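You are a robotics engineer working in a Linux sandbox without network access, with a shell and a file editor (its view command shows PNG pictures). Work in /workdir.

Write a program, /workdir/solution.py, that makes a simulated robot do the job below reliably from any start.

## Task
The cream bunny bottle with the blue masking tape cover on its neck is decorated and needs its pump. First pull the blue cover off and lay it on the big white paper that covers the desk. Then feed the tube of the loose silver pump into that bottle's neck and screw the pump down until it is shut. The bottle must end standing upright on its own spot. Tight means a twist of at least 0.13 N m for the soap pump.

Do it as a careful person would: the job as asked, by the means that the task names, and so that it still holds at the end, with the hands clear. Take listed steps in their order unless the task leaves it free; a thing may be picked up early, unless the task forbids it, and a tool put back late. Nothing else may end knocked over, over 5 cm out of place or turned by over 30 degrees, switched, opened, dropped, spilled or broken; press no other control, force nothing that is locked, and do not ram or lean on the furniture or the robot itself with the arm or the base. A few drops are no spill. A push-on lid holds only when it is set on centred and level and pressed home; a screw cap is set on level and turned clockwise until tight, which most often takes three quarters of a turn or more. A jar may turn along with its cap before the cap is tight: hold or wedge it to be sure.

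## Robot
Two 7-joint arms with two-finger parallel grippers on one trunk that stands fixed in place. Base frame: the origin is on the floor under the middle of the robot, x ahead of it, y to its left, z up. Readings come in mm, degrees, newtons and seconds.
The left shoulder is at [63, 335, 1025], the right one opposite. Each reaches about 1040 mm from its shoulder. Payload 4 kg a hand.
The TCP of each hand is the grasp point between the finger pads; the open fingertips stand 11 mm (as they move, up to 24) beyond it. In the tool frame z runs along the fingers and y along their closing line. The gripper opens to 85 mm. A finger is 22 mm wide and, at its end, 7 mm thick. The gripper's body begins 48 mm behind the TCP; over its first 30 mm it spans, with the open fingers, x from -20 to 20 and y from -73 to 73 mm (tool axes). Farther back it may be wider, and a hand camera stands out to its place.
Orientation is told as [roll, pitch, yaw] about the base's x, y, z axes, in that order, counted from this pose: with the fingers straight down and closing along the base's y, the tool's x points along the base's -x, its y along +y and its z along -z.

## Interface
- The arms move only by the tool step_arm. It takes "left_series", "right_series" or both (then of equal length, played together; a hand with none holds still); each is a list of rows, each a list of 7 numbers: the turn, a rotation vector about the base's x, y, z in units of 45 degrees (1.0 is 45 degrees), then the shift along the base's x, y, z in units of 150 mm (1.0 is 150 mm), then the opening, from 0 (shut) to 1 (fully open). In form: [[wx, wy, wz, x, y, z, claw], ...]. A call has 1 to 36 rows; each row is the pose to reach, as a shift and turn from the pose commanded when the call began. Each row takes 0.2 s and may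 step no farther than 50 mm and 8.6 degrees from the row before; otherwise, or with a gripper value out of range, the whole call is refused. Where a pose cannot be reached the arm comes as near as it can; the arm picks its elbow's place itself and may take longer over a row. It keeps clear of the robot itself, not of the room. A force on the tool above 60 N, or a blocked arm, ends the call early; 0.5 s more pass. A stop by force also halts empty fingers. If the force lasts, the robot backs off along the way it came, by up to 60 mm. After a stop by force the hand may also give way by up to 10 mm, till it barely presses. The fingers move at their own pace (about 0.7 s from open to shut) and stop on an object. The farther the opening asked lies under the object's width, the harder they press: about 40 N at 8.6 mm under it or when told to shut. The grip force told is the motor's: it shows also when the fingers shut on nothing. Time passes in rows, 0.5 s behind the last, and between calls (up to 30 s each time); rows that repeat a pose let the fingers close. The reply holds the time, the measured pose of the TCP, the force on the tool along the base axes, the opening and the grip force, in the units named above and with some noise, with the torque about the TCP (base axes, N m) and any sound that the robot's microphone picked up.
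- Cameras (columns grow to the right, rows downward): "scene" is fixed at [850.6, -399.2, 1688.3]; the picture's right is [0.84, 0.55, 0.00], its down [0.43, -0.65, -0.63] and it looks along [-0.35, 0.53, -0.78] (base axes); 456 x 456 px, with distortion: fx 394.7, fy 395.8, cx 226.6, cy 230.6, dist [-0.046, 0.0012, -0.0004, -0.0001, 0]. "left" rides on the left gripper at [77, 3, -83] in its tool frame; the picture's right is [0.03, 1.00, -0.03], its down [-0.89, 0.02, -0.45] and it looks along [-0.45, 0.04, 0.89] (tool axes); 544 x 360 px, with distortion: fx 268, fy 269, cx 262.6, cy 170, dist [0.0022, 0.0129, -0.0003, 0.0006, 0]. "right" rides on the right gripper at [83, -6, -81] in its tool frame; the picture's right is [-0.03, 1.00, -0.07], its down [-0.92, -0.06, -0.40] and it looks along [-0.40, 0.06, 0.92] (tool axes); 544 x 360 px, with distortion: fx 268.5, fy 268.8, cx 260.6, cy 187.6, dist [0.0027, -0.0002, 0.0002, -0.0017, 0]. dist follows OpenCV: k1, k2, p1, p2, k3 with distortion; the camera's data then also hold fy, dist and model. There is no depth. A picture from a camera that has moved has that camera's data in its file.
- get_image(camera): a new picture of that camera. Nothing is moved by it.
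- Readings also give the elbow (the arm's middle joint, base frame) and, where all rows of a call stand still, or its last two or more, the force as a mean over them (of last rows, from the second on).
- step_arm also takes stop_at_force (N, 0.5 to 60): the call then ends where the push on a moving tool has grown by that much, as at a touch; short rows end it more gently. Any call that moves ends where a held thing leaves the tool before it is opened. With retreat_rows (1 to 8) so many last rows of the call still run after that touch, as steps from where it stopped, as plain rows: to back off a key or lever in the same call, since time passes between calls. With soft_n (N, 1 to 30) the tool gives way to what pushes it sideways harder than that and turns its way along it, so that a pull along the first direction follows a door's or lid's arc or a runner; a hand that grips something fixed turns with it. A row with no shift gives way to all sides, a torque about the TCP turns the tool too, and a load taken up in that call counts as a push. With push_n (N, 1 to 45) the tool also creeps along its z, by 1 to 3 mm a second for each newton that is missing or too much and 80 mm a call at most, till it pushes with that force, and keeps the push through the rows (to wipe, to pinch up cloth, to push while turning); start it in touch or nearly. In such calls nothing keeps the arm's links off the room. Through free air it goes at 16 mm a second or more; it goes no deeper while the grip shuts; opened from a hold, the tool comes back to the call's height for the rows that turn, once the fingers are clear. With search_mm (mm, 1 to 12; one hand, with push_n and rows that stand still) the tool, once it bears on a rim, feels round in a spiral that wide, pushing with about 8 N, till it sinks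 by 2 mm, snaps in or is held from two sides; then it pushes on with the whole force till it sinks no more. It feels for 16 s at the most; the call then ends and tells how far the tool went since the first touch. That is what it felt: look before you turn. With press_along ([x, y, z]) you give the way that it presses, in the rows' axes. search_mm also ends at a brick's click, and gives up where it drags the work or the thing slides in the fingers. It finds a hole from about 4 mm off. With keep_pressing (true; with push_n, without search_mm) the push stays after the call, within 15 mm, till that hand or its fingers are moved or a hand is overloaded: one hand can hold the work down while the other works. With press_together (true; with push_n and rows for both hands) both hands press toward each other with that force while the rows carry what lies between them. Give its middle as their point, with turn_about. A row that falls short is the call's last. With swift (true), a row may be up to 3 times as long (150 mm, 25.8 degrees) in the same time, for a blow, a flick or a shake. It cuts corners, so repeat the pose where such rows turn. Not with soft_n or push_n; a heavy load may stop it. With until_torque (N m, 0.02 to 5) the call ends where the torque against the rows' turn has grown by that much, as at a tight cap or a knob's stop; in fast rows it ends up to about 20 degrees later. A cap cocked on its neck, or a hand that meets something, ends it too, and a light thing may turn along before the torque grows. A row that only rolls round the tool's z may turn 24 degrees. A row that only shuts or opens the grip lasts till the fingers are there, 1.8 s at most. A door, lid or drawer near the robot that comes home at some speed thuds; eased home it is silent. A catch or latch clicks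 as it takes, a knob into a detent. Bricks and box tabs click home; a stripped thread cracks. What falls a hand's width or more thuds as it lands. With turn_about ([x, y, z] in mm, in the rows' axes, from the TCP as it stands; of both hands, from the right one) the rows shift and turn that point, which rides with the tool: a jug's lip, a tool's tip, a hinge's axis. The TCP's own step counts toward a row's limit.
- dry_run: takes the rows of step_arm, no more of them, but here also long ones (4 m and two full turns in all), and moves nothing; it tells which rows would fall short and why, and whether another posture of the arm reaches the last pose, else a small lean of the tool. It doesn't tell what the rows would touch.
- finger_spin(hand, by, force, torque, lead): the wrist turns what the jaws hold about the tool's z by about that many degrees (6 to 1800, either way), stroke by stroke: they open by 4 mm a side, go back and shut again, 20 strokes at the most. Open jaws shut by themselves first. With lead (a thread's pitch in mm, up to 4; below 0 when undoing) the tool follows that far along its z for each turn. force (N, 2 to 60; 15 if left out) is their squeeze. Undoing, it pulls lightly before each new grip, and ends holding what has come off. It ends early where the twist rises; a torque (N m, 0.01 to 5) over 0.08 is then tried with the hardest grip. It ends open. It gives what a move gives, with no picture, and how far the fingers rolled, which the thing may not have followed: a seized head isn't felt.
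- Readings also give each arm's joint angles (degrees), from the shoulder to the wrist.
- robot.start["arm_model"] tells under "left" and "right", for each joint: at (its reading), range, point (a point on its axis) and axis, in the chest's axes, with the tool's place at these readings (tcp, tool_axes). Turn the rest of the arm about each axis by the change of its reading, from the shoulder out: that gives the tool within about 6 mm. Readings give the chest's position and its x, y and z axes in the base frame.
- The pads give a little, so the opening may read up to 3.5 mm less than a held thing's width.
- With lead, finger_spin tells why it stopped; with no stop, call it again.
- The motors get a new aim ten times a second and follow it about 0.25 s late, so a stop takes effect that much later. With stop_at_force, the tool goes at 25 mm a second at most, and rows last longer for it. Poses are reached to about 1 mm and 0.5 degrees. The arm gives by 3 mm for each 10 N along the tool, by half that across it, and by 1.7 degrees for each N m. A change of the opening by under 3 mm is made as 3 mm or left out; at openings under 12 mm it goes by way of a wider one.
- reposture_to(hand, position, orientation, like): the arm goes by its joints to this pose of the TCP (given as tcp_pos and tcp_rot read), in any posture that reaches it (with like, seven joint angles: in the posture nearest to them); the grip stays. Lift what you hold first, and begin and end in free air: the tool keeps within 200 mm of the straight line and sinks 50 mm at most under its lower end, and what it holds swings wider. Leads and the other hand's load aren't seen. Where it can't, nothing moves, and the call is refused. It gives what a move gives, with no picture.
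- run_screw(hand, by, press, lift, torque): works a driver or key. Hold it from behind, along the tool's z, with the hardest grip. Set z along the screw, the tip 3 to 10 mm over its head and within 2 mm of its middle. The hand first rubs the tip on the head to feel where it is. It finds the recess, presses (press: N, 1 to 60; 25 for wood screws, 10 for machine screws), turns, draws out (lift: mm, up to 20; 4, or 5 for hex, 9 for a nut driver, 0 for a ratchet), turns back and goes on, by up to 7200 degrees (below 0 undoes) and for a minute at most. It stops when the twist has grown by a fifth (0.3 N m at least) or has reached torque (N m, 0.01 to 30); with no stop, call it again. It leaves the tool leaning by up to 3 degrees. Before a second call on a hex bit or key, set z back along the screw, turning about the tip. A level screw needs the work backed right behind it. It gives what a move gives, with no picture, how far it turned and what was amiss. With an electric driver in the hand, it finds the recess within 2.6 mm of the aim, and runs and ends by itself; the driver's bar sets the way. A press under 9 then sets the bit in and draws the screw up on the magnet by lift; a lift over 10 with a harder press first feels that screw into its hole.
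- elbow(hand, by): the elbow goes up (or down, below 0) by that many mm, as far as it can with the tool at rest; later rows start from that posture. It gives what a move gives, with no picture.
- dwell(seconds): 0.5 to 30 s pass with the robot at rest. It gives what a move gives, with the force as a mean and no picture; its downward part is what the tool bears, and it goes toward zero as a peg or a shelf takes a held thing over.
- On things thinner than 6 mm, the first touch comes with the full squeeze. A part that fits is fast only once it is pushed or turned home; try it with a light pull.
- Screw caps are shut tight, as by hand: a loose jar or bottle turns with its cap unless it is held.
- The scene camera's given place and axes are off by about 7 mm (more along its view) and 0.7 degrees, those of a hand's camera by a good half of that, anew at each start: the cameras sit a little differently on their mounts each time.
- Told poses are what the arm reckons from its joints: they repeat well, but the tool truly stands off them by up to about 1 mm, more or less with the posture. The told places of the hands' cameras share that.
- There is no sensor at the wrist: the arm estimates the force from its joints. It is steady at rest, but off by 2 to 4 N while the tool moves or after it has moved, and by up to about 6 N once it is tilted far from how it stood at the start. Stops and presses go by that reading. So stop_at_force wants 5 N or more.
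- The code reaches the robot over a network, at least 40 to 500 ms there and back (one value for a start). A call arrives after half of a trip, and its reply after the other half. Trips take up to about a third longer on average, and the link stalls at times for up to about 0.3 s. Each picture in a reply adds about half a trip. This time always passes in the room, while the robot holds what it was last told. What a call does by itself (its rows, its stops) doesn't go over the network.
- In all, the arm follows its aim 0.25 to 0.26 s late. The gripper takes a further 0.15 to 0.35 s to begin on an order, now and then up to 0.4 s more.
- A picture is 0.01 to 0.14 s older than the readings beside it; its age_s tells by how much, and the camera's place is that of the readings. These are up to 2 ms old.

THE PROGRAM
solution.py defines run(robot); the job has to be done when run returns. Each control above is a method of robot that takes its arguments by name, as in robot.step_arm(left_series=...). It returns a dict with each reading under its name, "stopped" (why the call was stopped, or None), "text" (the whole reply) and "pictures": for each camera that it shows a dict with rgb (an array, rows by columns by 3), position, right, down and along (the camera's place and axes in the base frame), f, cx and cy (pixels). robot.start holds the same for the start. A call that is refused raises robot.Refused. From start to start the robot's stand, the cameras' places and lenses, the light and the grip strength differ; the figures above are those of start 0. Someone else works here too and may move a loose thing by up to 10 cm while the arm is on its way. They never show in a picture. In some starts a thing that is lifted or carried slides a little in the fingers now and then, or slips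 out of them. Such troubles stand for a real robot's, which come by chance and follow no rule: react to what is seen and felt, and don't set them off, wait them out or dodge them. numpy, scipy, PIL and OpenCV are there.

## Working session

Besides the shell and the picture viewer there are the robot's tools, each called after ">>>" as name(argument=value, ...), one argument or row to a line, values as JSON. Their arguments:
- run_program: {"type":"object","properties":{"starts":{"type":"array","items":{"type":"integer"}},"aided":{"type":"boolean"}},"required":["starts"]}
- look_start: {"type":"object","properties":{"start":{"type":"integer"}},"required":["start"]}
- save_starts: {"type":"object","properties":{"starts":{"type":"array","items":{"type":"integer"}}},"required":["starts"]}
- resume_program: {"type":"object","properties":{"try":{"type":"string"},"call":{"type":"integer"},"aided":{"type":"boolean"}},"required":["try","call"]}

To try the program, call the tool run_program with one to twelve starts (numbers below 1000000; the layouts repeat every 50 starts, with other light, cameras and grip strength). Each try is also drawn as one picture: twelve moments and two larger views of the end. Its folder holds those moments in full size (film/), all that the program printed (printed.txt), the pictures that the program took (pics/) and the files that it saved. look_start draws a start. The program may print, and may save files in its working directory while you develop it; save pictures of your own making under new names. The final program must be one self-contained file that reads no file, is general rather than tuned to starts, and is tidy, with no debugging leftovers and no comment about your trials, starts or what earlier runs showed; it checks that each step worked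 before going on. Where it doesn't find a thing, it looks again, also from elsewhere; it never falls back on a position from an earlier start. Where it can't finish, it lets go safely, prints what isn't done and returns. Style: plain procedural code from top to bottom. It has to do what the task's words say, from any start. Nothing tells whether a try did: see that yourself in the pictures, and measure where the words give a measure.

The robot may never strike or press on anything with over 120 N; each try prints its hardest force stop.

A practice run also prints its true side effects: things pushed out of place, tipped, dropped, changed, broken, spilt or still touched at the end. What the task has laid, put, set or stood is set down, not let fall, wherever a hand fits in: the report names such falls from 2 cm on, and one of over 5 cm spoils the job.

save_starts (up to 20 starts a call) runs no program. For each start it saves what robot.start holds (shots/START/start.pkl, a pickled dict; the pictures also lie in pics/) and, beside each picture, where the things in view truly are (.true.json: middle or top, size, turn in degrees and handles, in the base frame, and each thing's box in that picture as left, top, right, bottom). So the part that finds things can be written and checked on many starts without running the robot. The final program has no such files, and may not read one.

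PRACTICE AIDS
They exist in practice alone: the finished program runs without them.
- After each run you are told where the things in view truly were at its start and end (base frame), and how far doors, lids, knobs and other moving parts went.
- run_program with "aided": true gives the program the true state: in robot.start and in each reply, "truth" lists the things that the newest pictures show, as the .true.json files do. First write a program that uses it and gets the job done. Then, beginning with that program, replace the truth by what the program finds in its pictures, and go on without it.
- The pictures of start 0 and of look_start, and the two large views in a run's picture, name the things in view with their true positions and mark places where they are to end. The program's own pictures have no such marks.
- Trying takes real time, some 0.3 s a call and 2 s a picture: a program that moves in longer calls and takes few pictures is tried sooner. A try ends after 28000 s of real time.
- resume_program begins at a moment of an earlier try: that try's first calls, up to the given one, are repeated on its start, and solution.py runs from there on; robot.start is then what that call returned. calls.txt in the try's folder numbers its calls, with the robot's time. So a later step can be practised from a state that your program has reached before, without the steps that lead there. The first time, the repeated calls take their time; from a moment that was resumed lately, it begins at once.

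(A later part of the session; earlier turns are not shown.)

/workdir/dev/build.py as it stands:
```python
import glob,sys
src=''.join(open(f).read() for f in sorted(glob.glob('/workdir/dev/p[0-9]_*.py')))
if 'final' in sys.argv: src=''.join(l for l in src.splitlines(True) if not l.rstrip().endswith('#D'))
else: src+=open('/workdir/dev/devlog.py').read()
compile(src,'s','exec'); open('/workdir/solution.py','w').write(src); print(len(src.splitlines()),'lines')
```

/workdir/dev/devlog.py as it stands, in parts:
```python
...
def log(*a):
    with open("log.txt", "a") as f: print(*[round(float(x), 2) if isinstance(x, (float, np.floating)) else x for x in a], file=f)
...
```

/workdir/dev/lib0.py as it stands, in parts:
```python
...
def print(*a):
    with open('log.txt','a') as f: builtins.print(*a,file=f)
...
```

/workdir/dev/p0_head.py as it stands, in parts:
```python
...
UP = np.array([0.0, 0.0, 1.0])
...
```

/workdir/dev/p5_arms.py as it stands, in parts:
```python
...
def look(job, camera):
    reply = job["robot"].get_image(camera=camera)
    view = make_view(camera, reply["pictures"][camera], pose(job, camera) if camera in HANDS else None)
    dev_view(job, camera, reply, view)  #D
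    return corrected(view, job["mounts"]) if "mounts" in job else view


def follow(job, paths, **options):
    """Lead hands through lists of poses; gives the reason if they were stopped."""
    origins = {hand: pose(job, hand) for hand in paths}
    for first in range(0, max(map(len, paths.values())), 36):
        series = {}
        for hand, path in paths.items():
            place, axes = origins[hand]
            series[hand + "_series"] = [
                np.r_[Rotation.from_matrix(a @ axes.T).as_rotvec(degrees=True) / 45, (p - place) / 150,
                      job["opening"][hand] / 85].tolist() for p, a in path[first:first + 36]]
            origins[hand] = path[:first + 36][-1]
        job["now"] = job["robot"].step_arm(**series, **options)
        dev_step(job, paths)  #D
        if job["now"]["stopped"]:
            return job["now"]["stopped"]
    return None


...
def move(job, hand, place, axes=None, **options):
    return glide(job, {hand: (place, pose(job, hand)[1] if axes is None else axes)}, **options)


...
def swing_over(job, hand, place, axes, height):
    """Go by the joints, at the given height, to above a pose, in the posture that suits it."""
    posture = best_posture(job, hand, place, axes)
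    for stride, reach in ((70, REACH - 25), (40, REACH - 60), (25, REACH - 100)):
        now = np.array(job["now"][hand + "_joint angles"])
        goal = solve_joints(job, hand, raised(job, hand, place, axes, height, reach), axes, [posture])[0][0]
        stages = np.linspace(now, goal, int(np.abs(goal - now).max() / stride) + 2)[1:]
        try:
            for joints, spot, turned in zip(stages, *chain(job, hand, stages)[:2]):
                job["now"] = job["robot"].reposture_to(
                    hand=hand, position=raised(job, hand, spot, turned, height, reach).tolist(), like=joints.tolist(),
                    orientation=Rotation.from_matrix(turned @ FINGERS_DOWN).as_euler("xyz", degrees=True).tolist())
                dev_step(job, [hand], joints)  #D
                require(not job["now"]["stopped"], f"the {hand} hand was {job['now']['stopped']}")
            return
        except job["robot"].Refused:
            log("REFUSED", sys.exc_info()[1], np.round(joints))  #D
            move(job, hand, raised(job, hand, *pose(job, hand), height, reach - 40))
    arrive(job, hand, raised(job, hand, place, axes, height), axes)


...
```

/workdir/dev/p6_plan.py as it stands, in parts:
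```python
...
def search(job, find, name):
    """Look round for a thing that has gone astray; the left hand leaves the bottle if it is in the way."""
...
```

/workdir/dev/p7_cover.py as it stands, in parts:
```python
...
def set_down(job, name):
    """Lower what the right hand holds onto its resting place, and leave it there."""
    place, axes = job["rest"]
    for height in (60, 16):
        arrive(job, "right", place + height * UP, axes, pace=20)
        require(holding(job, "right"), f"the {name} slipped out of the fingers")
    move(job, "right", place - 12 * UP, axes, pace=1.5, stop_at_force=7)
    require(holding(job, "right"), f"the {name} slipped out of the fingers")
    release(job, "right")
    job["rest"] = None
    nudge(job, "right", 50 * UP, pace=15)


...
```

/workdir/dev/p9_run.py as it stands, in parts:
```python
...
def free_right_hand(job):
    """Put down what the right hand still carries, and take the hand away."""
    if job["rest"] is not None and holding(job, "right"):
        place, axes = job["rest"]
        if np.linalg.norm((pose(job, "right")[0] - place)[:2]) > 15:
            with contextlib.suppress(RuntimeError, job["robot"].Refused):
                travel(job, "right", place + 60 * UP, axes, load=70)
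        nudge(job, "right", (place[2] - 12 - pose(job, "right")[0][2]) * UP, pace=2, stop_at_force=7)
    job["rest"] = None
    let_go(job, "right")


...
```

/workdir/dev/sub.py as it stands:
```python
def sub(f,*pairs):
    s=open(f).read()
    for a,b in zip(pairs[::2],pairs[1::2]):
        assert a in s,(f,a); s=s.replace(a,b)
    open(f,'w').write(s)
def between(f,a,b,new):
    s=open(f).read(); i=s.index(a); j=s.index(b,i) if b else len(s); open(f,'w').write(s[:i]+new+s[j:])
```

>>> run_program(
  starts=[177,178,179,180,181,182,183,184,185,186,187,188],
)

```text
start 177: the program ran to its end; ended at 524 s after 224 calls; force stops 0; side effects: none; picture: runs/054_start177/film.png
truly, at the start (base frame, mm): soap dispenser bottle middle [805.0, 12.0, 886.0], turned -96.0 degrees; wood stain jar lid middle [606.0, 31.0, 938.0], turned -25.0 degrees; dark wax jar lid middle [526.0, -296.0, 899.0], turned -118.0 degrees; wood stain jar middle [606.0, 31.0, 874.0], turned -25.0 degrees; dark wax jar middle [526.0, -296.0, 855.0], turned -118.0 degrees
truly, at the end (base frame, mm): soap dispenser bottle middle [804.0, 10.0, 886.0], turned -97.0 degrees; wood stain jar lid middle [606.0, 31.0, 938.0], turned -25.0 degrees; dark wax jar lid middle [526.0, -296.0, 899.0], turned -118.0 degrees; soap pump plunger middle [813.0, 10.0, 998.0], slid to -0.0 (shut 0.0, open 13.0); wood stain jar middle [606.0, 31.0, 874.0], turned -25.0 degrees; soap pump middle [804.0, 10.0, 901.0], turned 87.0 degrees; dark wax jar middle [526.0, -296.0, 855.0], turned -118.0 degrees
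truly, parts that move: soap pump plunger slides from 0 (shut) to 13 (open) mm: -0 at the start, -0 to -0 on the way, -0 at the end
The pump is shut after 360 degrees, with 0.86 N m.
Done.

start 178: the program ran to its end; ended at 530 s after 247 calls; force stops 0; side effects: none; picture: runs/054_start178/film.png
truly, at the start (base frame, mm): soap dispenser bottle middle [759.0, 146.0, 893.0], turned -88.0 degrees; glitter jar lid middle [576.0, 101.0, 937.0], turned -136.0 degrees; glitter jar middle [576.0, 101.0, 877.0], turned -136.0 degrees; soap pump plunger middle [589.0, -70.0, 828.0], slid to -0.0 (shut 0.0, open 13.0)
truly, at the end (base frame, mm): soap dispenser bottle middle [759.0, 145.0, 893.0], turned -87.0 degrees; glitter jar lid middle [576.0, 101.0, 937.0], turned -136.0 degrees; soap pump plunger middle [769.0, 144.0, 1007.0], slid to -0.0 (shut 0.0, open 13.0); soap pump middle [759.0, 145.0, 908.0], turned 84.0 degrees; glitter jar middle [576.0, 101.0, 877.0], turned -136.0 degrees
truly, parts that move: soap pump plunger slides from 0 (shut) to 13 (open) mm: -0 at the start, -0 to -0 on the way, -0 at the end
The pump is shut after 368 degrees, with 1.28 N m.
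Done.

start 179: the program ran to its end; ended at 453 s after 230 calls; force stops 0; side effects: none; picture: runs/054_start179/film.png
truly, at the start (base frame, mm): soap dispenser bottle middle [775.0, 94.0, 875.0], turned -92.0 degrees
truly, at the end (base frame, mm): soap dispenser bottle middle [774.0, 93.0, 875.0], turned -93.0 degrees; soap pump plunger middle [783.0, 91.0, 987.0], slid to -0.0 (shut 0.0, open 13.0); soap pump middle [774.0, 93.0, 890.0], turned 78.0 degrees
truly, parts that move: soap pump plunger slides from 0 (shut) to 13 (open) mm: -0 at the start, -0 to -0 on the way, -0 at the end; ink pad lid turns from 0 (shut) to 180 (open) degrees: 180 at the start, 180 to 180 on the way, 180 at the end
The pump is shut after 362 degrees, with 0.81 N m.
Done.

start 180: the program ran to its end; ended at 443 s after 213 calls; force stops 0; side effects: none; picture: runs/054_start180/film.png
truly, at the start (base frame, mm): soap dispenser bottle middle [789.0, 68.0, 888.0], turned -91.0 degrees; soap pump plunger middle [609.0, -134.0, 824.0], slid to -0.0 (shut 0.0, open 13.0); soap pump middle [707.0, -137.0, 824.0], turned -92.0 degrees; masking tape cover middle [789.0, 68.0, 961.0], turned -91.0 degrees; flat paintbrush middle [682.0, 308.0, 812.0], turned 12.0 degrees
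truly, at the end (base frame, mm): soap dispenser bottle middle [788.0, 69.0, 888.0], turned -92.0 degrees; soap pump plunger middle [798.0, 67.0, 1000.0], slid to -0.0 (shut 0.0, open 13.0); soap pump middle [788.0, 69.0, 903.0], turned 78.0 degrees
truly, parts that move: soap pump plunger slides from 0 (shut) to 13 (open) mm: -0 at the start, -0 to -0 on the way, -0 at the end
The pump is shut after 362 degrees, with 1.58 N m.
Done.

start 181: the program ran to its end; ended at 517 s after 239 calls; force stops 0; side effects: none; picture: runs/054_start181/film.png
truly, at the start (base frame, mm): soap dispenser bottle middle [762.0, 87.0, 879.0], turned -89.0 degrees; glitter jar lid middle [604.0, 40.0, 922.0], turned -60.0 degrees; glitter jar middle [604.0, 40.0, 863.0], turned -60.0 degrees; soap pump plunger middle [594.0, -122.0, 815.0], slid to -0.0 (shut 0.0, open 13.0); masking tape cover middle [762.0, 87.0, 951.0], turned -89.0 degrees; soap pump middle [691.0, -120.0, 815.0], turned -89.0 degrees
truly, at the end (base frame, mm): soap dispenser bottle middle [761.0, 85.0, 879.0], turned -87.0 degrees; glitter jar lid middle [604.0, 40.0, 922.0], turned -60.0 degrees; soap pump plunger middle [771.0, 86.0, 990.0], slid to -0.0 (shut 0.0, open 13.0); soap pump middle [761.0, 85.0, 894.0], turned 92.0 degrees; glitter jar middle [604.0, 40.0, 863.0], turned -60.0 degrees
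truly, parts that move: soap pump plunger slides from 0 (shut) to 13 (open) mm: -0 at the start, -0 to -0 on the way, -0 at the end
The pump is shut after 359 degrees, with 1.16 N m.
Done.

start 182: the program ran to its end; ended at 502 s after 255 calls; force stops 0; side effects: none; picture: runs/054_start182/film.png
truly, at the start (base frame, mm): soap dispenser bottle middle [846.0, 19.0, 895.0], turned -95.0 degrees; glitter jar lid middle [597.0, -10.0, 939.0], turned 129.0 degrees; glitter jar middle [597.0, -10.0, 879.0], turned 129.0 degrees
truly, at the end (base frame, mm): soap dispenser bottle middle [843.0, 25.0, 895.0], turned -100.0 degrees; glitter jar lid middle [597.0, -10.0, 939.0], turned 129.0 degrees; kitchen roll middle [714.0, -339.0, 938.0], turned -159.0 degrees; soap pump plunger middle [851.0, 19.0, 1009.0], slid to -0.0 (shut 0.0, open 13.0); soap pump middle [843.0, 25.0, 910.0], turned 56.0 degrees; glitter jar middle [597.0, -10.0, 879.0], turned 129.0 degrees
truly, parts that move: soap pump plunger slides from 0 (shut) to 13 (open) mm: -0 at the start, -0 to -0 on the way, -0 at the end; ink pad lid turns from 0 (shut) to 180 (open) degrees: 180 at the start, 180 to 180 on the way, 180 at the end
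The pump is shut after 364 degrees, with 1.97 N m.
Done.

start 183: the program ran to its end; ended at 491 s after 239 calls; force stops 0; side effects: none; picture: runs/054_start183/film.png
truly, at the start (base frame, mm): soap dispenser bottle middle [831.0, 46.0, 776.0], turned -90.0 degrees; kitchen roll middle [596.0, 62.0, 813.0], turned -120.0 degrees; masking tape cover middle [831.0, 46.0, 840.0], turned -90.0 degrees; flat paintbrush middle [775.0, 248.0, 710.0], turned 9.0 degrees; soap pump plunger middle [679.0, -133.0, 720.0], slid to -0.0 (shut 0.0, open 11.0); soap pump middle [764.0, -132.0, 720.0], turned -89.0 degrees
truly, at the end (base frame, mm): soap dispenser bottle middle [832.0, 46.0, 776.0], turned -91.0 degrees; kitchen roll middle [596.0, 62.0, 813.0], turned -120.0 degrees; soap pump plunger middle [840.0, 45.0, 874.0], slid to -0.0 (shut 0.0, open 11.0); soap pump middle [832.0, 46.0, 789.0], turned 79.0 degrees
truly, parts that move: soap pump plunger slides from 0 (shut) to 11 (open) mm: -0 at the start, -0 to -0 on the way, -0 at the end; ink pad lid turns from 0 (shut) to 180 (open) degrees: 180 at the start, 180 to 180 on the way, 180 at the end
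The pump is shut after 363 degrees, with 1.33 N m.
Done.

start 184: the program ran to its end; ended at 488 s after 230 calls; force stops 0; side effects: none; picture: runs/054_start184/film.png
truly, at the start (base frame, mm): soap dispenser bottle middle [774.0, 124.0, 769.0], turned -87.0 degrees; wood stain jar lid middle [570.0, 114.0, 801.0], turned 52.0 degrees; soap pump plunger middle [632.0, -64.0, 713.0], slid to -0.0 (shut 0.0, open 11.0); soap pump middle [717.0, -58.0, 713.0], turned -85.0 degrees; wood stain jar middle [570.0, 114.0, 751.0], turned 52.0 degrees; flat paintbrush middle [653.0, 284.0, 702.0], turned -14.0 degrees; masking tape cover middle [774.0, 124.0, 833.0], turned -87.0 degrees; wooden stir stick middle [833.0, -232.0, 700.0], turned 5.0 degrees; glue dish middle [821.0, 34.0, 708.0], turned 4.0 degrees
truly, at the end (base frame, mm): soap dispenser bottle middle [772.0, 125.0, 769.0], turned -89.0 degrees; wood stain jar lid middle [570.0, 114.0, 801.0], turned 52.0 degrees; soap pump plunger middle [781.0, 123.0, 867.0], slid to -0.0 (shut 0.0, open 11.0); wood stain jar middle [570.0, 114.0, 751.0], turned 52.0 degrees; soap pump middle [772.0, 125.0, 782.0], turned 77.0 degrees; flat paintbrush middle [653.0, 284.0, 702.0], turned -14.0 degrees
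truly, parts that move: soap pump plunger slides from 0 (shut) to 11 (open) mm: -0 at the start, -0 to -0 on the way, -0 at the end; butterfly box lid turns from 0 (shut) to 100 (open) degrees: -0 at the start, -0 to -0 on the way, -0 at the end
The pump is shut after 362 degrees, with 1.44 N m.
Done.

start 185: the program ran to its end; ended at 553 s after 281 calls; force stops 0; side effects: dispenser/tape broken; picture: runs/054_start185/film.png
truly, at the start (base frame, mm): soap dispenser bottle middle [774.0, 133.0, 896.0], turned -86.0 degrees; wood stain jar lid middle [622.0, 82.0, 943.0], turned 68.0 degrees; wood stain jar middle [622.0, 82.0, 881.0], turned 68.0 degrees; masking tape cover middle [774.0, 133.0, 969.0], turned -86.0 degrees
truly, at the end (base frame, mm): soap dispenser bottle middle [773.0, 131.0, 896.0], turned -87.0 degrees; wood stain jar lid middle [622.0, 82.0, 943.0], turned 68.0 degrees; soap pump plunger middle [782.0, 131.0, 1008.0], slid to -0.0 (shut 0.0, open 13.0); soap pump middle [773.0, 131.0, 911.0], turned 89.0 degrees; wood stain jar middle [622.0, 82.0, 881.0], turned 68.0 degrees
truly, parts that move: soap pump plunger slides from 0 (shut) to 13 (open) mm: -0 at the start, -0 to -0 on the way, -0 at the end
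The pump is shut after 360 degrees, with 2.53 N m.
Done.

start 186: the program ran to its end; ended at 532 s after 253 calls; force stops 0; side effects: none; picture: runs/054_start186/film.png
truly, at the start (base frame, mm): soap dispenser bottle middle [831.0, 119.0, 805.0], turned -84.0 degrees; funnel middle [657.0, -277.0, 789.0], turned -136.0 degrees; soap pump plunger middle [693.0, -83.0, 747.0], slid to -0.0 (shut 0.0, open 12.0); soap pump middle [781.0, -75.0, 747.0], turned -84.0 degrees; masking tape cover middle [831.0, 119.0, 872.0], turned -84.0 degrees
truly, at the end (base frame, mm): soap dispenser bottle middle [828.0, 119.0, 805.0], turned -85.0 degrees; soap pump plunger middle [837.0, 117.0, 907.0], slid to -0.0 (shut 0.0, open 12.0); soap pump middle [828.0, 119.0, 819.0], turned 76.0 degrees; funnel middle [657.0, -277.0, 789.0], turned -136.0 degrees
truly, parts that move: soap pump plunger slides from 0 (shut) to 12 (open) mm: -0 at the start, -0 to -0 on the way, -0 at the end; ink pad lid turns from 0 (shut) to 180 (open) degrees: 180 at the start, 180 to 180 on the way, 180 at the end
The pump is shut after 362 degrees, with 0.99 N m.
Done.

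start 187: the program ran to its end; ended at 440 s after 232 calls; force stops 0; side effects: none; picture: runs/054_start187/film.png
truly, at the start (base frame, mm): soap dispenser bottle middle [790.0, 51.0, 876.0], turned -93.0 degrees; kitchen roll middle [500.0, -353.0, 918.0], turned -4.0 degrees; soap pump plunger middle [609.0, -143.0, 813.0], slid to -0.0 (shut 0.0, open 13.0); masking tape cover middle [790.0, 51.0, 948.0], turned -93.0 degrees; glitter jar lid middle [746.0, -309.0, 919.0], turned -29.0 degrees; soap pump middle [705.0, -148.0, 813.0], turned -92.0 degrees; flat paintbrush middle [733.0, 222.0, 801.0], turned -23.0 degrees; glitter jar middle [746.0, -309.0, 860.0], turned -29.0 degrees
truly, at the end (base frame, mm): soap dispenser bottle middle [786.0, 52.0, 876.0], turned -95.0 degrees; kitchen roll middle [500.0, -353.0, 918.0], turned -4.0 degrees; soap pump plunger middle [796.0, 49.0, 987.0], slid to -0.0 (shut 0.0, open 13.0); glitter jar lid middle [746.0, -309.0, 919.0], turned -29.0 degrees; soap pump middle [786.0, 52.0, 891.0], turned 77.0 degrees
truly, parts that move: soap pump plunger slides from 0 (shut) to 13 (open) mm: -0 at the start, -0 to -0 on the way, -0 at the end; ink pad lid turns from 0 (shut) to 180 (open) degrees: 180 at the start, 180 to 180 on the way, 180 at the end
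The pump is shut after 363 degrees, with 0.80 N m.
Done.

start 188: the program ran to its end; ended at 439 s after 215 calls; force stops 0; side effects: none; picture: runs/054_start188/film.png
truly, at the start (base frame, mm): soap dispenser bottle middle [803.0, 12.0, 892.0], turned -96.0 degrees; soap pump plunger middle [608.0, -174.0, 828.0], slid to -0.0 (shut 0.0, open 13.0); soap pump middle [705.0, -185.0, 828.0], turned -96.0 degrees
truly, at the end (base frame, mm): soap dispenser bottle middle [802.0, 11.0, 892.0], turned -98.0 degrees; soap pump plunger middle [811.0, 9.0, 1003.0], slid to -0.0 (shut 0.0, open 13.0); soap pump middle [802.0, 11.0, 907.0], turned 77.0 degrees
truly, parts that move: soap pump plunger slides from 0 (shut) to 13 (open) mm: -0 at the start, -0 to -0 on the way, -0 at the end; butterfly box lid turns from 0 (shut) to 100 (open) degrees: -0 at the start, -0 to -0 on the way, -0 at the end; ink pad lid turns from 0 (shut) to 180 (open) degrees: 180 at the start, 180 to 180 on the way, 180 at the end
The pump is shut after 364 degrees, with 1.21 N m.
Done.
```

```bash
cd /workdir; python3 dev/build.py; awk '{print $2,$4}' runs/054_start185/calls.txt | sed -n '66,135p' | sed 's/ step_arm//; s/ get_image/i/; s/ reposture_to/R/' | tr '\n' ' '; sed -n '/^def move_cover/,/^def check_cover/p' dev/p7_cover.py
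```

```text
1583 lines
147.9 149.1 151.9 153.3 154.7 156.0 159.1 160.7 162.3 163.6 166.3 167.5 169.1 170.6 172.2 173.4 174.9 176.3 177.7 179.2 181.3 182.6 183.8 185.2 186.7 189.8 191.8 193.0 196.7 198.3 199.7 201.3 202.8 202.9i 204.9 206.5 207.4 209.2 210.0 211.4 213.6 216.3R 219.4R 220.8 220.9i 222.2 222.3i 223.6 223.8i 225.6 227.0 229.9R 233.1R 234.5 234.6i 239.1 239.3i 241.9 242.1i 244.0 246.0 247.7 248.9 250.7 254.7R 258.6R 259.6 259.7i 261.3 261.5i def move_cover(job):
    """Take the cover, from the neck or from where it fell, and lay it on the paper."""
    pitch = pull_cover(job) if job["covered"] else pick_cover_up(job)
    if pitch is None:
        require(on_paper(job, job["cover"]), "the cover has fallen out of reach")
        print("The cover has fallen onto the paper, out of reach, and is left there.")
        return
    _, spot, azimuth = choose_spot(job, pitch)
    log("spot", _, spot - job["foot"], azimuth)  #D
    here = pose(job, "right")[0]
    place, axes = job["rest"] = cover_grasp(job, spot, azimuth, pitch)
    above = raised(job, "right", place, axes, here[2])
    if crowding(job, "right", [(each, axes) for each in np.linspace(here, above, 6)], here[2] < spot[2] + 100) > 10:
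        travel(job, "right", place + 60 * UP, axes)
    else:
        arrive(job, "right", above, axes, pace=25)
    set_down(job, "cover")
    seen = cover_near(job, "right", spot, 40)
    require(seen is not None and on_paper(job, seen), "the cover did not stay on the paper")
    job["cover"] = seen


def check_cover(job):
```

>>> run_program(
  starts=[185],
  aided=true,
)

```text
start 185: the program ran to its end; ended at 523 s after 267 calls; force stops 0; side effects: none; picture: runs/055_start185/film.png
truly, at the start (base frame, mm): soap dispenser bottle middle [774.0, 133.0, 896.0], turned -86.0 degrees; wood stain jar lid middle [576.0, 101.0, 943.0], turned 68.0 degrees; wood stain jar middle [576.0, 101.0, 881.0], turned 68.0 degrees; masking tape cover middle [774.0, 133.0, 969.0], turned -86.0 degrees
truly, at the end (base frame, mm): soap dispenser bottle middle [772.0, 132.0, 896.0], turned -86.0 degrees; wood stain jar lid middle [576.0, 101.0, 943.0], turned 68.0 degrees; soap pump plunger middle [782.0, 131.0, 1008.0], slid to -0.0 (shut 0.0, open 13.0); soap pump middle [772.0, 132.0, 911.0], turned 83.0 degrees; wood stain jar middle [576.0, 101.0, 881.0], turned 68.0 degrees
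truly, parts that move: soap pump plunger slides from 0 (shut) to 13 (open) mm: -0 at the start, -0 to -0 on the way, -0 at the end
The pump is shut after 361 degrees, with 1.50 N m.
Done.
```

```bash
cd /workdir && awk '{print $1":"$2,$4}' runs/054_start185/calls.txt | sed -n '54,102p' | sed 's/ step_arm//; s/ get_image/i/; s/ reposture_to/R/' | tr '\n' ' '; echo; sed -n '/^cover (/,/^mouth/p' runs/055_start185/log.txt | grep -v "^pull" | sed 's/  */ /g; s/\(\.[0-9]\)[0-9]*/\1/g; s/ q \[.*//; s/ az .* F / F /' | cut -c1-100 | sed -n '5,40p'
```

```text
54:128.2 55:128.3i 56:133.3R 57:135.3 58:136.9 59:137.0i 60:138.6 61:140.2 62:141.6 63:142.9 64:144.8 65:146.2 66:147.9 67:149.1 68:151.9 69:153.3 70:154.7 71:156.0 72:159.1 73:160.7 74:162.3 75:163.6 76:166.3 77:167.5 78:169.1 79:170.6 80:172.2 81:173.4 82:174.9 83:176.3 84:177.7 85:179.2 86:181.3 87:182.6 88:183.8 89:185.2 90:186.7 91:189.8 92:191.8 93:193.0 94:196.7 95:198.3 96:199.7 97:201.3 98:202.8 99:202.9i 100:204.9 101:206.5 102:207.4 
cover seen right [0.5 0.1 0. ]
 r 138.3 [ -8.4 -6.3 171.2] F [-2.3, 0.0, 1.2] M -0.1 gap 60.5 60 0.1
 r 139.9 [ -8.5 -6.3 170.8] F [-2.1, 0.0, 1.6] M -0.2 gap 39.1 39.2 0.1
 r 141.6 [ -8.5 -6.3 170.8] F [-2.2, 0.1, 1.5] M -0.2 gap 34.3 34.2 1.4
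 r 142.8 [ -8.5 -6.3 170.9] F [-2.0, 0.0, 1.6] M -0.1 gap 38.4 38.0 0.1
 r 145.0 [ -8.6 -6.3 170.9] F [-2.0, 0.1, 1.4] M -0.2 gap 34.3 33.0 30.3
 r 146.4 [ -8.7 -6.3 171.0] F [-2.0, 0.2, 1.3] M -0.2 gap 38.8 39.2 0.0
 r 148.0 [ -8.7 -6.3 171.0] F [-2.0, 0.2, 1.2] M -0.2 gap 34.3 34.2 2.2
 r 149.2 [ -8.7 -6.3 171.1] F [-2.0, 0.1, 1.3] M -0.2 gap 38.4 38.0 0.1
 r 152.6 [ -8.7 -6.3 171.1] F [-1.9, 0.2, 1.3] M -0.2 gap 34.3 33.0 12.5
 r 153.8 [ -8.8 -6.3 171.2] F [-1.9, 0.1, 1.4] M -0.2 gap 38.1 37.7 0.0
 r 155.9 [ -8.8 -6.4 171.2] F [-1.9, 0.0, 1.3] M -0.1 gap 34.3 32.7 11.7
 r 157.7 [ -8.8 -6.4 171.2] F [-1.8, 0.1, 1.2] M -0.2 gap 38.1 37.4 0.2
 r 159.1 [ -8.9 -6.4 171.3] F [-1.8, 0.0, 1.2] M -0.1 gap 34.3 32.4 22.6
 r 160.7 [ -8.9 -6.4 171.3] F [-1.9, 0.0, 1.2] M -0.1 gap 38.4 38.2 0.1
 r 162.4 [ -8.9 -6.4 171.4] F [-1.9, -0.1, 1.1] M -0.1 gap 34.3 33.2 4.7
 r 163.6 [ -8.3 -6.2 171.3] F [-0.8, -0.5, 0.3] M -0.1 gap 37.1 37.1 0.1
 r 165.2 [ -8.5 -6.1 171.4] F [-0.9, -0.4, 0.3] M -0.1 gap 34.3 32.1 22.2
 r 166.9 [ -8.5 -6.2 171.4] F [-0.8, -0.4, 0.3] M -0.1 gap 37.7 37.9 0.1
 r 168.5 [ -8.5 -6.2 171.4] F [-0.9, -0.4, 0.3] M -0.1 gap 34.3 32.9 12.5
 r 169.7 [ -8.5 -6.2 171.5] F [-0.8, -0.4, 0.3] M -0.1 gap 38.1 37.6 0.1
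 r 171.6 [ -8.6 -6.2 171.5] F [-0.9, -0.4, 0.2] M -0.1 gap 34.3 32.6 18.5
 r 173.2 [ -8.6 -6.3 171.5] F [-0.9, -0.4, 0.2] M -0.1 gap 37.7 38.0 0.0
 r 174.8 [ -8.6 -6.3 171.6] F [-0.9, -0.4, 0.2] M -0.1 gap 34.3 33.0 10.1
 r 176.0 [ -8.6 -6.3 171.6] F [-0.9, -0.4, 0.1] M -0.1 gap 38.1 37.4 0.6
 r 177.9 [ -8.7 -6.3 171.6] F [-0.9, -0.3, 0.1] M -0.1 gap 34.3 32.4 21.9
 r 179.3 [ -8.7 -6.3 171.7] F [-1.0, -0.4, 0.2] M -0.1 gap 38.4 38.2 0.0
 r 180.9 [ -8.7 -6.4 171.7] F [-0.9, -0.4, 0.1] M -0.1 gap 34.3 33.2 4.7
 r 182.2 [ -8.7 -6.4 171.7] F [-0.9, -0.4, 0.1] M -0.1 gap 37.1 37.0 0.1
 r 183.6 [ -8.6 -6.7 172.0] F [-0.9, -0.4, 0.2] M -0.1 gap 34.3 32.0 14.6
 r 185.0 [ -8.7 -6.3 176.4] F [-1.3, 0.5, 0.0] M -0.3 gap 34.3 32.0 14.3
 ! heard: pop
 r 186.2 [ -8.8 -6.6 181.5] F [-0.9, 0.5, 1.6] M -0.2 gap 34.3 32.0 14.9
 r 187.7 [ -8.3 -6.4 186.3] F [-1.4, -1.0, 0.6] M -0.1 gap 34.3 32.0 14.6
 r 189.1 [ -8.4 -6.5 190.7] F [-1.2, 0.0, 0.7] M -0.2 gap 34.3 32.0 15.3
 r 190.3 [ -8.6 -6.8 195.9] F [-1.8, -0.5, 1.1] M -0.3 gap 34.3 32.0 14.3
```

```bash
cd /workdir && cat > dev/k31.py <<'EOF'
import glob,re,sys,numpy as np,collections
n=collections.Counter()
for f in sorted(glob.glob('/workdir/runs/0*/log.txt')):
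    r=f.split('/')[-2]
    if int(r[:3])<int(sys.argv[1]): continue
    L=open(f).read(); 
    for m in re.finditer(r'^cover \(.*?^(pull|TROUBLE)',L,re.S|re.M):
        G=[tuple(map(float,g)) for g in re.findall(r'^ *r +([\d.]+) .*gap ([\d.]+) ([\d.]+) ([\d.]+)',m[0],re.M)]
        S=[(b[1],b[2],b[3],b[0]-a[0]) for a,b in zip(G,G[1:]) if abs(a[2]-5-b[2])<.11]
        if not S: continue
        w=min(s[0] for s in S); n[len(S)]+=1
        if max(s[2] for s in S)>float(sys.argv[2]) or len(S)>5: print(r[1:4]+r[9:],w,' '.join('%.1f:%.0f'%(w-s[1],s[2]) for s in S),'->',G[-1][3])
print(sorted(n.items()))
EOF
python3 dev/k31.py 28 18.5; echo; python3 dev/k31.py 52 0 | head -12
```

```text
30_59 29.9 0.1:0 1.3:6 2.3:9 3.0:10 3.6:13 3.8:14 -> 13.6
30_94 29.6 0.1:2 1.3:5 2.4:11 2.8:12 3.2:18 2.8:13 3.0:17 2.8:13 -> 13.8
30_99 30.1 0.1:0 1.3:2 2.5:13 2.8:13 3.0:17 2.7:13 3.0:13 3.2:17 3.0:14 -> 13.1
32_103 31.2 -0.1:2 1.1:7 2.0:10 2.5:11 3.0:17 2.8:16 -> 16.6
32_105 31.3 0.6:2 1.8:6 2.8:11 3.3:13 3.5:13 3.7:17 3.5:14 -> 13.7
32_107 31.6 0.3:1 1.5:12 1.8:7 2.7:19 2.3:18 2.0:14 -> 13.6
32_112 30.0 0.2:1 1.4:9 2.0:22 1.3:4 2.4:21 1.8:11 2.2:15 -> 15.5
32_78 34.8 0.3:3 1.5:8 2.2:12 2.6:13 2.9:13 3.1:19 2.7:14 -> 13.2
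32_82 34.4 -0.3:0 0.9:7 1.7:13 2.0:11 2.4:17 2.2:20 1.7:13 -> 12.2
32_94 29.6 0.1:2 1.3:5 2.4:10 2.9:12 3.3:18 3.0:14 -> 13.2
33_102 30.7 -0.1:0 1.1:8 1.9:11 2.3:11 2.7:12 3.1:17 2.9:13 3.1:17 -> 16.6
33_103 31.6 0.3:1 1.5:5 2.6:10 3.2:16 3.0:12 3.3:16 -> 16.7
33_111 31.2 0.3:0 1.5:8 2.3:12 2.7:12 3.0:13 3.2:17 2.9:14 -> 13.4
33_99 29.6 -0.3:0 0.9:2 2.1:13 2.3:12 2.6:17 2.4:13 2.6:13 2.9:17 2.6:17 2.4:13 -> 13.4
35_87 33.4 -0.3:0 0.9:6 1.9:11 2.3:12 2.7:13 2.9:17 2.7:13 2.9:17 2.7:14 -> 12.9
40_146 34.0 0.2:1 1.4:7 2.3:10 2.8:17 2.6:12 2.9:17 2.6:12 3.0:17 2.7:13 3.0:17 -> 16.6
44_118 33.7 0.1:1 1.3:3 2.5:6 3.6:13 3.8:13 4.0:16 -> 16.4
44_138 33.6 -0.3:0 0.9:1 2.1:7 3.0:13 3.2:17 3.0:13 3.2:16 -> 16.2
44_99 30.1 0.2:0 1.4:6 2.4:8 3.2:17 2.9:13 3.1:17 2.9:13 -> 13.4
47_102 30.7 -0.1:0 1.1:8 1.8:11 2.3:12 2.7:11 3.1:17 2.9:12 3.1:16 -> 16.9
47_105 31.3 0.5:0 1.7:6 2.6:8 3.4:13 3.6:17 3.4:12 3.7:17 3.5:13 3.7:17 -> 17.2
47_111 31.2 0.3:0 1.5:8 2.3:12 2.6:12 2.9:12 3.2:18 2.8:14 -> 13.7
47_112 30.0 0.3:4 1.5:12 1.9:19 1.5:11 2.0:18 1.7:11 2.1:22 1.3:5 2.4:22 1.6:12 2.0:18 1.7:10 2.2:15 -> 15.3
47_59 29.9 0.1:0 1.3:6 2.3:8 3.1:9 3.7:13 3.9:14 -> 14.1
47_94 29.6 0.0:2 1.2:6 2.3:10 2.8:12 3.1:18 2.9:14 -> 13.0
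48_102 30.7 -0.1:1 1.1:8 1.9:10 2.4:11 2.8:12 3.1:17 2.9:13 3.2:17 -> 16.1
48_103 31.6 0.3:1 1.5:5 2.7:10 3.2:16 3.1:12 3.4:17 3.1:13 3.4:16 -> 16.6
48_107 31.3 0.0:1 1.2:5 2.3:11 2.7:17 2.5:13 2.7:18 2.3:14 -> 13.9
48_111 31.2 0.3:0 1.5:8 2.3:12 2.7:13 2.9:12 3.2:18 2.8:13 -> 13.9
48_112 30.0 0.2:0 1.4:10 2.0:21 1.3:5 2.4:22 1.6:16 -> 11.3
48_114 29.6 -0.2:0 1.0:8 1.9:13 2.1:19 1.7:10 2.2:14 -> 13.2
48_82 34.4 -0.3:0 0.9:7 1.8:12 2.1:18 1.8:12 2.1:17 1.9:12 2.3:17 -> 17.7
48_94 29.6 0.1:2 1.3:5 2.4:10 2.9:12 3.3:17 3.0:18 2.8:13 3.0:17 -> 17.2
48_98 30.4 -0.1:0 1.1:3 2.3:6 3.2:11 3.7:11 4.1:14 -> 14.0
50_102 30.7 -0.1:0 1.1:8 1.9:11 2.3:11 2.8:12 3.2:17 2.9:13 3.2:17 -> 16.6
51_102 30.7 -0.1:0 1.1:7 1.9:11 2.4:11 2.8:12 3.1:17 2.9:12 3.2:17 -> 17.0
52_102 30.7 -0.1:0 1.1:7 1.9:11 2.4:12 2.8:12 3.1:17 2.9:13 3.2:17 -> 16.7
52_163 33.2 -0.3:0 0.9:5 2.0:12 2.4:13 2.6:19 2.2:15 -> 14.7
52_164 29.6 -0.4:1 0.8:1 2.0:13 2.2:17 2.0:10 2.5:16 -> 15.8
53_102 30.7 -0.1:0 1.1:7 1.9:10 2.4:12 2.8:11 3.2:17 3.0:16 -> 15.7
53_103 31.6 0.4:1 1.6:8 2.4:11 2.8:12 3.2:11 3.6:17 3.4:16 -> 16.4
53_107 31.6 0.2:1 1.4:5 2.6:12 2.9:18 2.6:17 2.3:17 2.1:9 2.7:18 2.4:17 -> 16.9
53_94 29.6 0.0:2 1.2:5 2.3:10 2.8:12 3.1:18 2.8:14 -> 13.4
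55_185 34.3 0.1:1 1.3:30 0.1:2 1.3:12 1.6:12 1.9:23 1.1:5 2.2:22 1.4:12 1.7:18 1.3:10 1.9:22 1.1:5 2.3:15 -> 14.3
[(3, 18), (4, 33), (5, 17), (6, 14), (7, 12), (8, 10), (9, 4), (10, 2), (13, 1), (14, 1)]

52_102 30.7 -0.1:0 1.1:7 1.9:11 2.4:12 2.8:12 3.1:17 2.9:13 3.2:17 -> 16.7
52_114 29.6 -0.2:0 1.0:8 1.8:16 -> 15.3
52_127 33.2 -0.7:1 0.5:1 1.7:10 2.2:14 -> 15.0
52_163 33.2 -0.3:0 0.9:5 2.0:12 2.4:13 2.6:19 2.2:15 -> 14.7
52_164 29.6 -0.4:1 0.8:1 2.0:13 2.2:17 2.0:10 2.5:16 -> 15.8
52_167 34.0 0.3:1 1.5:7 2.5:14 -> 14.6
52_175 30.4 -0.5:1 0.7:5 1.8:9 2.5:15 -> 14.4
52_72 30.8 -0.4:1 0.8:1 2.0:9 2.7:10 3.3:15 -> 14.9
52_73 30.5 -0.1:2 1.1:5 2.2:16 -> 15.5
52_75 30.4 -0.1:1 1.1:4 2.3:9 2.9:15 -> 15.0
53_102 30.7 -0.1:0 1.1:7 1.9:10 2.4:12 2.8:11 3.2:17 3.0:16 -> 15.7
53_103 31.6 0.4:1 1.6:8 2.4:11 2.8:12 3.2:11 3.6:17 3.4:16 -> 16.4
```

```bash
cd /workdir && cat > solution.py <<'EOF'
def run(robot):
    s = robot.start
    print(s["t"], s["right_tcp_pos"], s["right_finger_gap"], s["right_gripper_force"], s["right_force"], [l for l in s["text"].splitlines() if "hear" in l or "stop" in l])
    for _ in range(3):
        s = robot.dwell(seconds=0.5)
        print(s["right_finger_gap"], s["right_gripper_force"], end=" | ")
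EOF
```

```text
(no output)
```

>>> resume_program(
  try="054_start185",
  call=84,
  aided=true,
)

```text
start 185: the program ran to its end; ended at 181 s after 3 calls; force stops 0; side effects: dispenser is still touched; dispenser/tape is still touched; picture: runs/056_start185/film.png
truly, at the start (base frame, mm): soap dispenser bottle middle [774.0, 133.0, 896.0], turned -86.0 degrees; wood stain jar lid middle [622.0, 82.0, 943.0], turned 68.0 degrees; wood stain jar middle [622.0, 82.0, 881.0], turned 68.0 degrees; masking tape cover middle [774.0, 133.0, 969.0], turned -86.0 degrees
truly, at the end (base frame, mm): soap dispenser bottle middle [775.0, 132.0, 896.0], turned -86.0 degrees; masking tape cover middle [775.0, 132.0, 978.0], turned -86.0 degrees; wood stain jar lid middle [622.0, 82.0, 943.0], turned 68.0 degrees; wood stain jar middle [622.0, 82.0, 881.0], turned 68.0 degrees; bunny cut-out middle [970.0, 245.0, 816.0], its own corners [[943.0, 223.0, 816.0], [965.0, 213.0, 816.0], [995.0, 263.0, 816.0], [961.0, 270.0, 816.0]], 100% lying open; yellow flower cut-out middle [992.0, 134.0, 816.0], its own corners [[972.0, 112.0, 816.0], [1015.0, 113.0, 816.0], [1018.0, 141.0, 816.0], [969.0, 155.0, 816.0]], 100% lying open; flat paintbrush middle [707.0, 376.0, 820.0], turned -21.0 degrees; glue dish middle [908.0, -50.0, 827.0], turned 41.0 degrees; soap pump middle [713.0, -81.0, 832.0], turned -86.0 degrees; soap pump plunger middle [615.0, -87.0, 831.0], slid to -0.0 (shut 0.0, open 13.0); lilac flower cut-out middle [1054.0, 111.0, 816.0], its own corners [[1029.0, 98.0, 816.0], [1068.0, 88.0, 816.0], [1077.0, 124.0, 816.0], [1038.0, 141.0, 816.0]], 100% lying open; pink flower cut-out middle [1018.0, 347.0, 816.0], its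 own corners [[990.0, 329.0, 816.0], [1026.0, 322.0, 816.0], [1032.0, 376.0, 816.0], [1016.0, 379.0, 816.0]], 100% lying open; acrylic block middle [1104.0, 210.0, 822.0], turned -74.0 degrees; frog money bank middle [1166.0, 18.0, 968.0], turned -98.0 degrees; sealer jar middle [1103.0, 405.0, 872.0], turned 7.0 degrees; cotton swab middle [887.0, 575.0, 819.0], turned -75.0 degrees
truly, parts that move: soap pump plunger slides from 0 (shut) to 13 (open) mm: -0 at the start, -0 to -0 on the way, -0 at the end
177.7 [767.1, 126.6, 997.6] 34.3 16.6 [-1.5, -1.4, 0.6] []
34.3 16.3 | 34.3 16.2 | 34.3 16.2 |
```

>>> resume_program(
  try="054_start185",
  call=93,
)

```text
start 185: the program ran to its end; ended at 196 s after 3 calls; force stops 0; side effects: dispenser is still touched; dispenser/tape is still touched; picture: runs/057_start185/film.png
truly, at the start (base frame, mm): soap dispenser bottle middle [774.0, 133.0, 896.0], turned -86.0 degrees; wood stain jar lid middle [622.0, 82.0, 943.0], turned 68.0 degrees; wood stain jar middle [622.0, 82.0, 881.0], turned 68.0 degrees; masking tape cover middle [774.0, 133.0, 969.0], turned -86.0 degrees
truly, at the end (base frame, mm): soap dispenser bottle middle [775.0, 132.0, 896.0], turned -86.0 degrees; masking tape cover middle [780.0, 25.0, 841.0], turned -91.0 degrees; soap pump middle [713.0, -81.0, 832.0], turned -86.0 degrees; glue dish middle [908.0, -50.0, 827.0], turned 41.0 degrees; wood stain jar middle [622.0, 82.0, 881.0], turned 68.0 degrees; wood stain jar lid middle [622.0, 82.0, 943.0], turned 68.0 degrees; soap pump plunger middle [615.0, -87.0, 831.0], slid to -0.0 (shut 0.0, open 13.0); bunny cut-out middle [970.0, 245.0, 816.0], its own corners [[943.0, 223.0, 816.0], [965.0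, 213.0, 816.0], [995.0, 263.0, 816.0], [961.0, 270.0, 816.0]], 100% lying open; yellow flower cut-out middle [992.0, 134.0, 816.0], its own corners [[972.0, 112.0, 816.0], [1015.0, 113.0, 816.0], [1018.0, 141.0, 816.0], [969.0, 155.0, 816.0]], 100% lying open; flat paintbrush middle [707.0, 376.0, 820.0], turned -21.0 degrees; pink flower cut-out middle [1018.0, 347.0, 816.0], its own corners [[990.0, 329.0, 816.0], [1026.0, 322.0, 816.0], [1032.0, 376.0, 816.0], [1016.0, 379.0, 816.0]], 100% lying open; cotton swab middle [887.0, 575.0, 819.0], turned -75.0 degrees
truly, parts that move: soap pump plunger slides from 0 (shut) to 13 (open) mm: -0 at the start, -0 to -0 on the way, -0 at the end; butterfly box lid turns from 0 (shut) to 100 (open) degrees: -0 at the start, -0 to -0 on the way, -0 at the end
193.0 [771.9, 20.3, 859.6] 33.7 14.3 [-1.7, 0.3, 1.3] []
33.7 14.0 | 33.7 14.6 | 33.7 14.0 |
```

>>> resume_program(
  try="054_start185",
  call=94,
)

```text
start 185: the program ran to its end; ended at 200 s after 3 calls; force stops 0; side effects: dispenser/tape broken; dispenser is still touched; picture: runs/058_start185/film.png
truly, at the start (base frame, mm): soap dispenser bottle middle [774.0, 133.0, 896.0], turned -86.0 degrees; wood stain jar lid middle [622.0, 82.0, 943.0], turned 68.0 degrees; wood stain jar middle [622.0, 82.0, 881.0], turned 68.0 degrees; masking tape cover middle [774.0, 133.0, 969.0], turned -86.0 degrees
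truly, at the end (base frame, mm): soap dispenser bottle middle [775.0, 132.0, 896.0], turned -86.0 degrees; masking tape cover middle [782.0, 25.0, 827.0], turned -91.0 degrees; soap pump middle [713.0, -81.0, 832.0], turned -86.0 degrees; glue dish middle [908.0, -50.0, 827.0], turned 41.0 degrees; wood stain jar middle [622.0, 82.0, 881.0], turned 68.0 degrees; soap pump plunger middle [615.0, -87.0, 831.0], slid to -0.0 (shut 0.0, open 13.0); wood stain jar lid middle [622.0, 82.0, 943.0], turned 68.0 degrees; bunny cut-out middle [970.0, 245.0, 816.0], its own corners [[943.0, 223.0, 816.0], [965.0, 213.0, 816.0], [995.0, 263.0, 816.0], [961.0, 270.0, 816.0]], 100% lying open; yellow flower cut-out middle [992.0, 134.0, 816.0], its own corners [[972.0, 112.0, 816.0], [1015.0, 113.0, 816.0], [1018.0, 141.0, 816.0], [969.0, 155.0, 816.0]], 100% lying open; flat paintbrush middle [707.0, 376.0, 820.0], turned -21.0 degrees; pink flower cut-out middle [1018.0, 347.0, 816.0], its own corners [[990.0, 329.0, 816.0], [1026.0, 322.0, 816.0], [1032.0, 376.0, 816.0], [1016.0, 379.0, 816.0]], 100% lying open; cotton swab middle [887.0, 575.0, 819.0], turned -75.0 degrees
truly, parts that move: soap pump plunger slides from 0 (shut) to 13 (open) mm: -0 at the start, -0 to -0 on the way, -0 at the end
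196.7 [773.0, 20.2, 846.3] 30.9 44.7 [-1.3, 1.1, 2.6] ['heard: crack', "stopped in row 15 (right hand): the force on the tool changed by as much as was asked; the commanded pose now lies on the row's line, as far along as the tool got"]
32.3 0.1 | 32.3 0.1 | 32.3 0.1 |
```

```bash
cd /workdir && python3 - <<'EOF'
import sys; sys.path.insert(0,'dev')
from sub import *
sub('dev/p7_cover.py','''    """Lower what the right hand holds onto its resting place, and leave it there."""''','''    """Lower what the right hand holds to its resting place; pressed down, it would wedge between the pads."""''',
'''    move(job, "right", place - 12 * UP, axes, pace=1.5, stop_at_force=7)''','''    move(job, "right", place + 1.5 * UP, axes, pace=1.5, stop_at_force=7)''')
sub('dev/p9_run.py','(place[2] - 12 - pose','(place[2] + 1.5 - pose')
EOF
sed -n '/^def cover_grasp/,/^def choose_spot/p;/^def pick_cover_up/,/^def set_down/p' dev/p7_cover.py; cat > dev/k32.py <<'EOF'
import glob,re,sys,numpy as np
R=[]
for f in sorted(glob.glob('/workdir/runs/0*/log.txt')):
    r=f.split('/')[-2]
    if int(r[:3])<int(sys.argv[1]): continue
    L=open(f).read(); s=re.search(r'^survey \[.*?\] ([\d.]+)',L,re.M)
    m=re.search(r'^pull([^\n]*)\nspot.*?^cover seen',L,re.S|re.M)
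    if not m or not s: continue
    h,g,c=map(float,re.search(r'hand ([-\d.]+).*grip ([-\d.]+) cover ([-\d.]+)',m[1]).groups())
    G=[(float(g[0].split()[2]),*map(float,g[1:])) for g in re.findall(r'^ *r +[\d.]+ \[(.*?)\] .*pt ([\d.]+) .*gap ([\d.]+) ([\d.]+) ([\d.]+)',m[0],re.M)]
    k=[i for i in range(1,len(G)) if G[i][3]>G[i-1][3]+1]
    if not k or k[0]<2: continue
    k=k[0]; R.append((r[1:4]+r[9:],h-c,g,G[k-2][4],G[k-1][4],G[k-2][0]-G[k-1][0],G[k-1][1]))
A=np.array([r[1:] for r in R]); np.set_printoptions(precision=1,suppress=True)
print(len(R),'slide, grip after pull, before set, after set, descent, pitch'); print(np.percentile(A,[0,5,50,95,100],axis=0))
for i in np.argsort(-A[:,3])[:6]: print(R[i][0],A[i])
EOF
python3 dev/k32.py 28; python3 dev/build.py final
```

```text
def cover_grasp(job, cover, azimuth, pitch):
    axes = attitude(azimuth, pitch)
    return cover + 5.5 * job["size"] * UP - 16 * axes[:, 2], axes


def choose_spot(job, pitch):
def pick_cover_up(job):
    """Find the cover where it has fallen and take it again; gives the hand's pitch, None if it is out of reach."""
    cover = job["cover"] = search(job, lambda views: find_cover(views, slack=1.5), "cover")
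    cost, azimuth, pitch = min(
        (crowding(job, "right", way_in(job, "right", *cover_grasp(job, cover, azimuth, pitch), 70), True)
         + 0.1 * abs(azimuth - 25) + abs(pitch - 45), azimuth, pitch)
        for azimuth, pitch in itertools.product(range(-60, 121, 10), (30, 35, 45, 55)))
    if cost > 150:
        return None
    place, axes = cover_grasp(job, cover, azimuth, pitch)
    job["opening"]["right"] = 60
    travel(job, "right", place - 70 * axes[:, 2], axes)
    cover = cover_near(job, "right", cover, 20)
    require(cover is not None, "the cover has moved on")
    arrive(job, "right", *cover_grasp(job, cover, azimuth, pitch), within=5, pace=10, stop_at_force=12)
    require(pinch(job, 1.25 * COVER_WIDTH * job["size"], COVER_GRIP - 5), "the fingers missed the cover")
    require(ease_off(job), "the cover slipped out of the fingers")
    return pitch


def on_paper(job, place):
    cell = (place - job["desk"]["corner"])[:2, None] / job["desk"]["cell"]
    return place[2] < job["foot"][2] + 25 and ndimage.map_coordinates(job["desk"]["paper"], cell, order=1)[0] > 10


def set_down(job, name):
107 slide, grip after pull, before set, after set, descent, pitch
[[-11.1  10.4   7.1   6.3  12.5  44.4]
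 [ -3.5  12.3   9.7   9.8  13.8  44.5]
 [ -0.   14.9  14.4  14.3  16.   44.9]
 [  2.7  16.9  16.7  16.7  18.8  45.3]
 [ 40.1  20.1  19.4  19.4  20.1  45.4]]
40_146 [ 2.8 20.1 19.4 19.4 14.3 44.6]
51_102 [-0.5 16.9 17.1 17.1 15.4 45. ]
53_107 [-0.5 16.7 16.6 17.1 16.8 44.8]
47_105 [-0.5 17.1 16.7 16.9 15.6 44.7]
52_102 [-1.  16.9 16.8 16.8 15.4 45. ]
53_103 [-0.1 16.9 16.9 16.7 17.  44.8]
1493 lines
```

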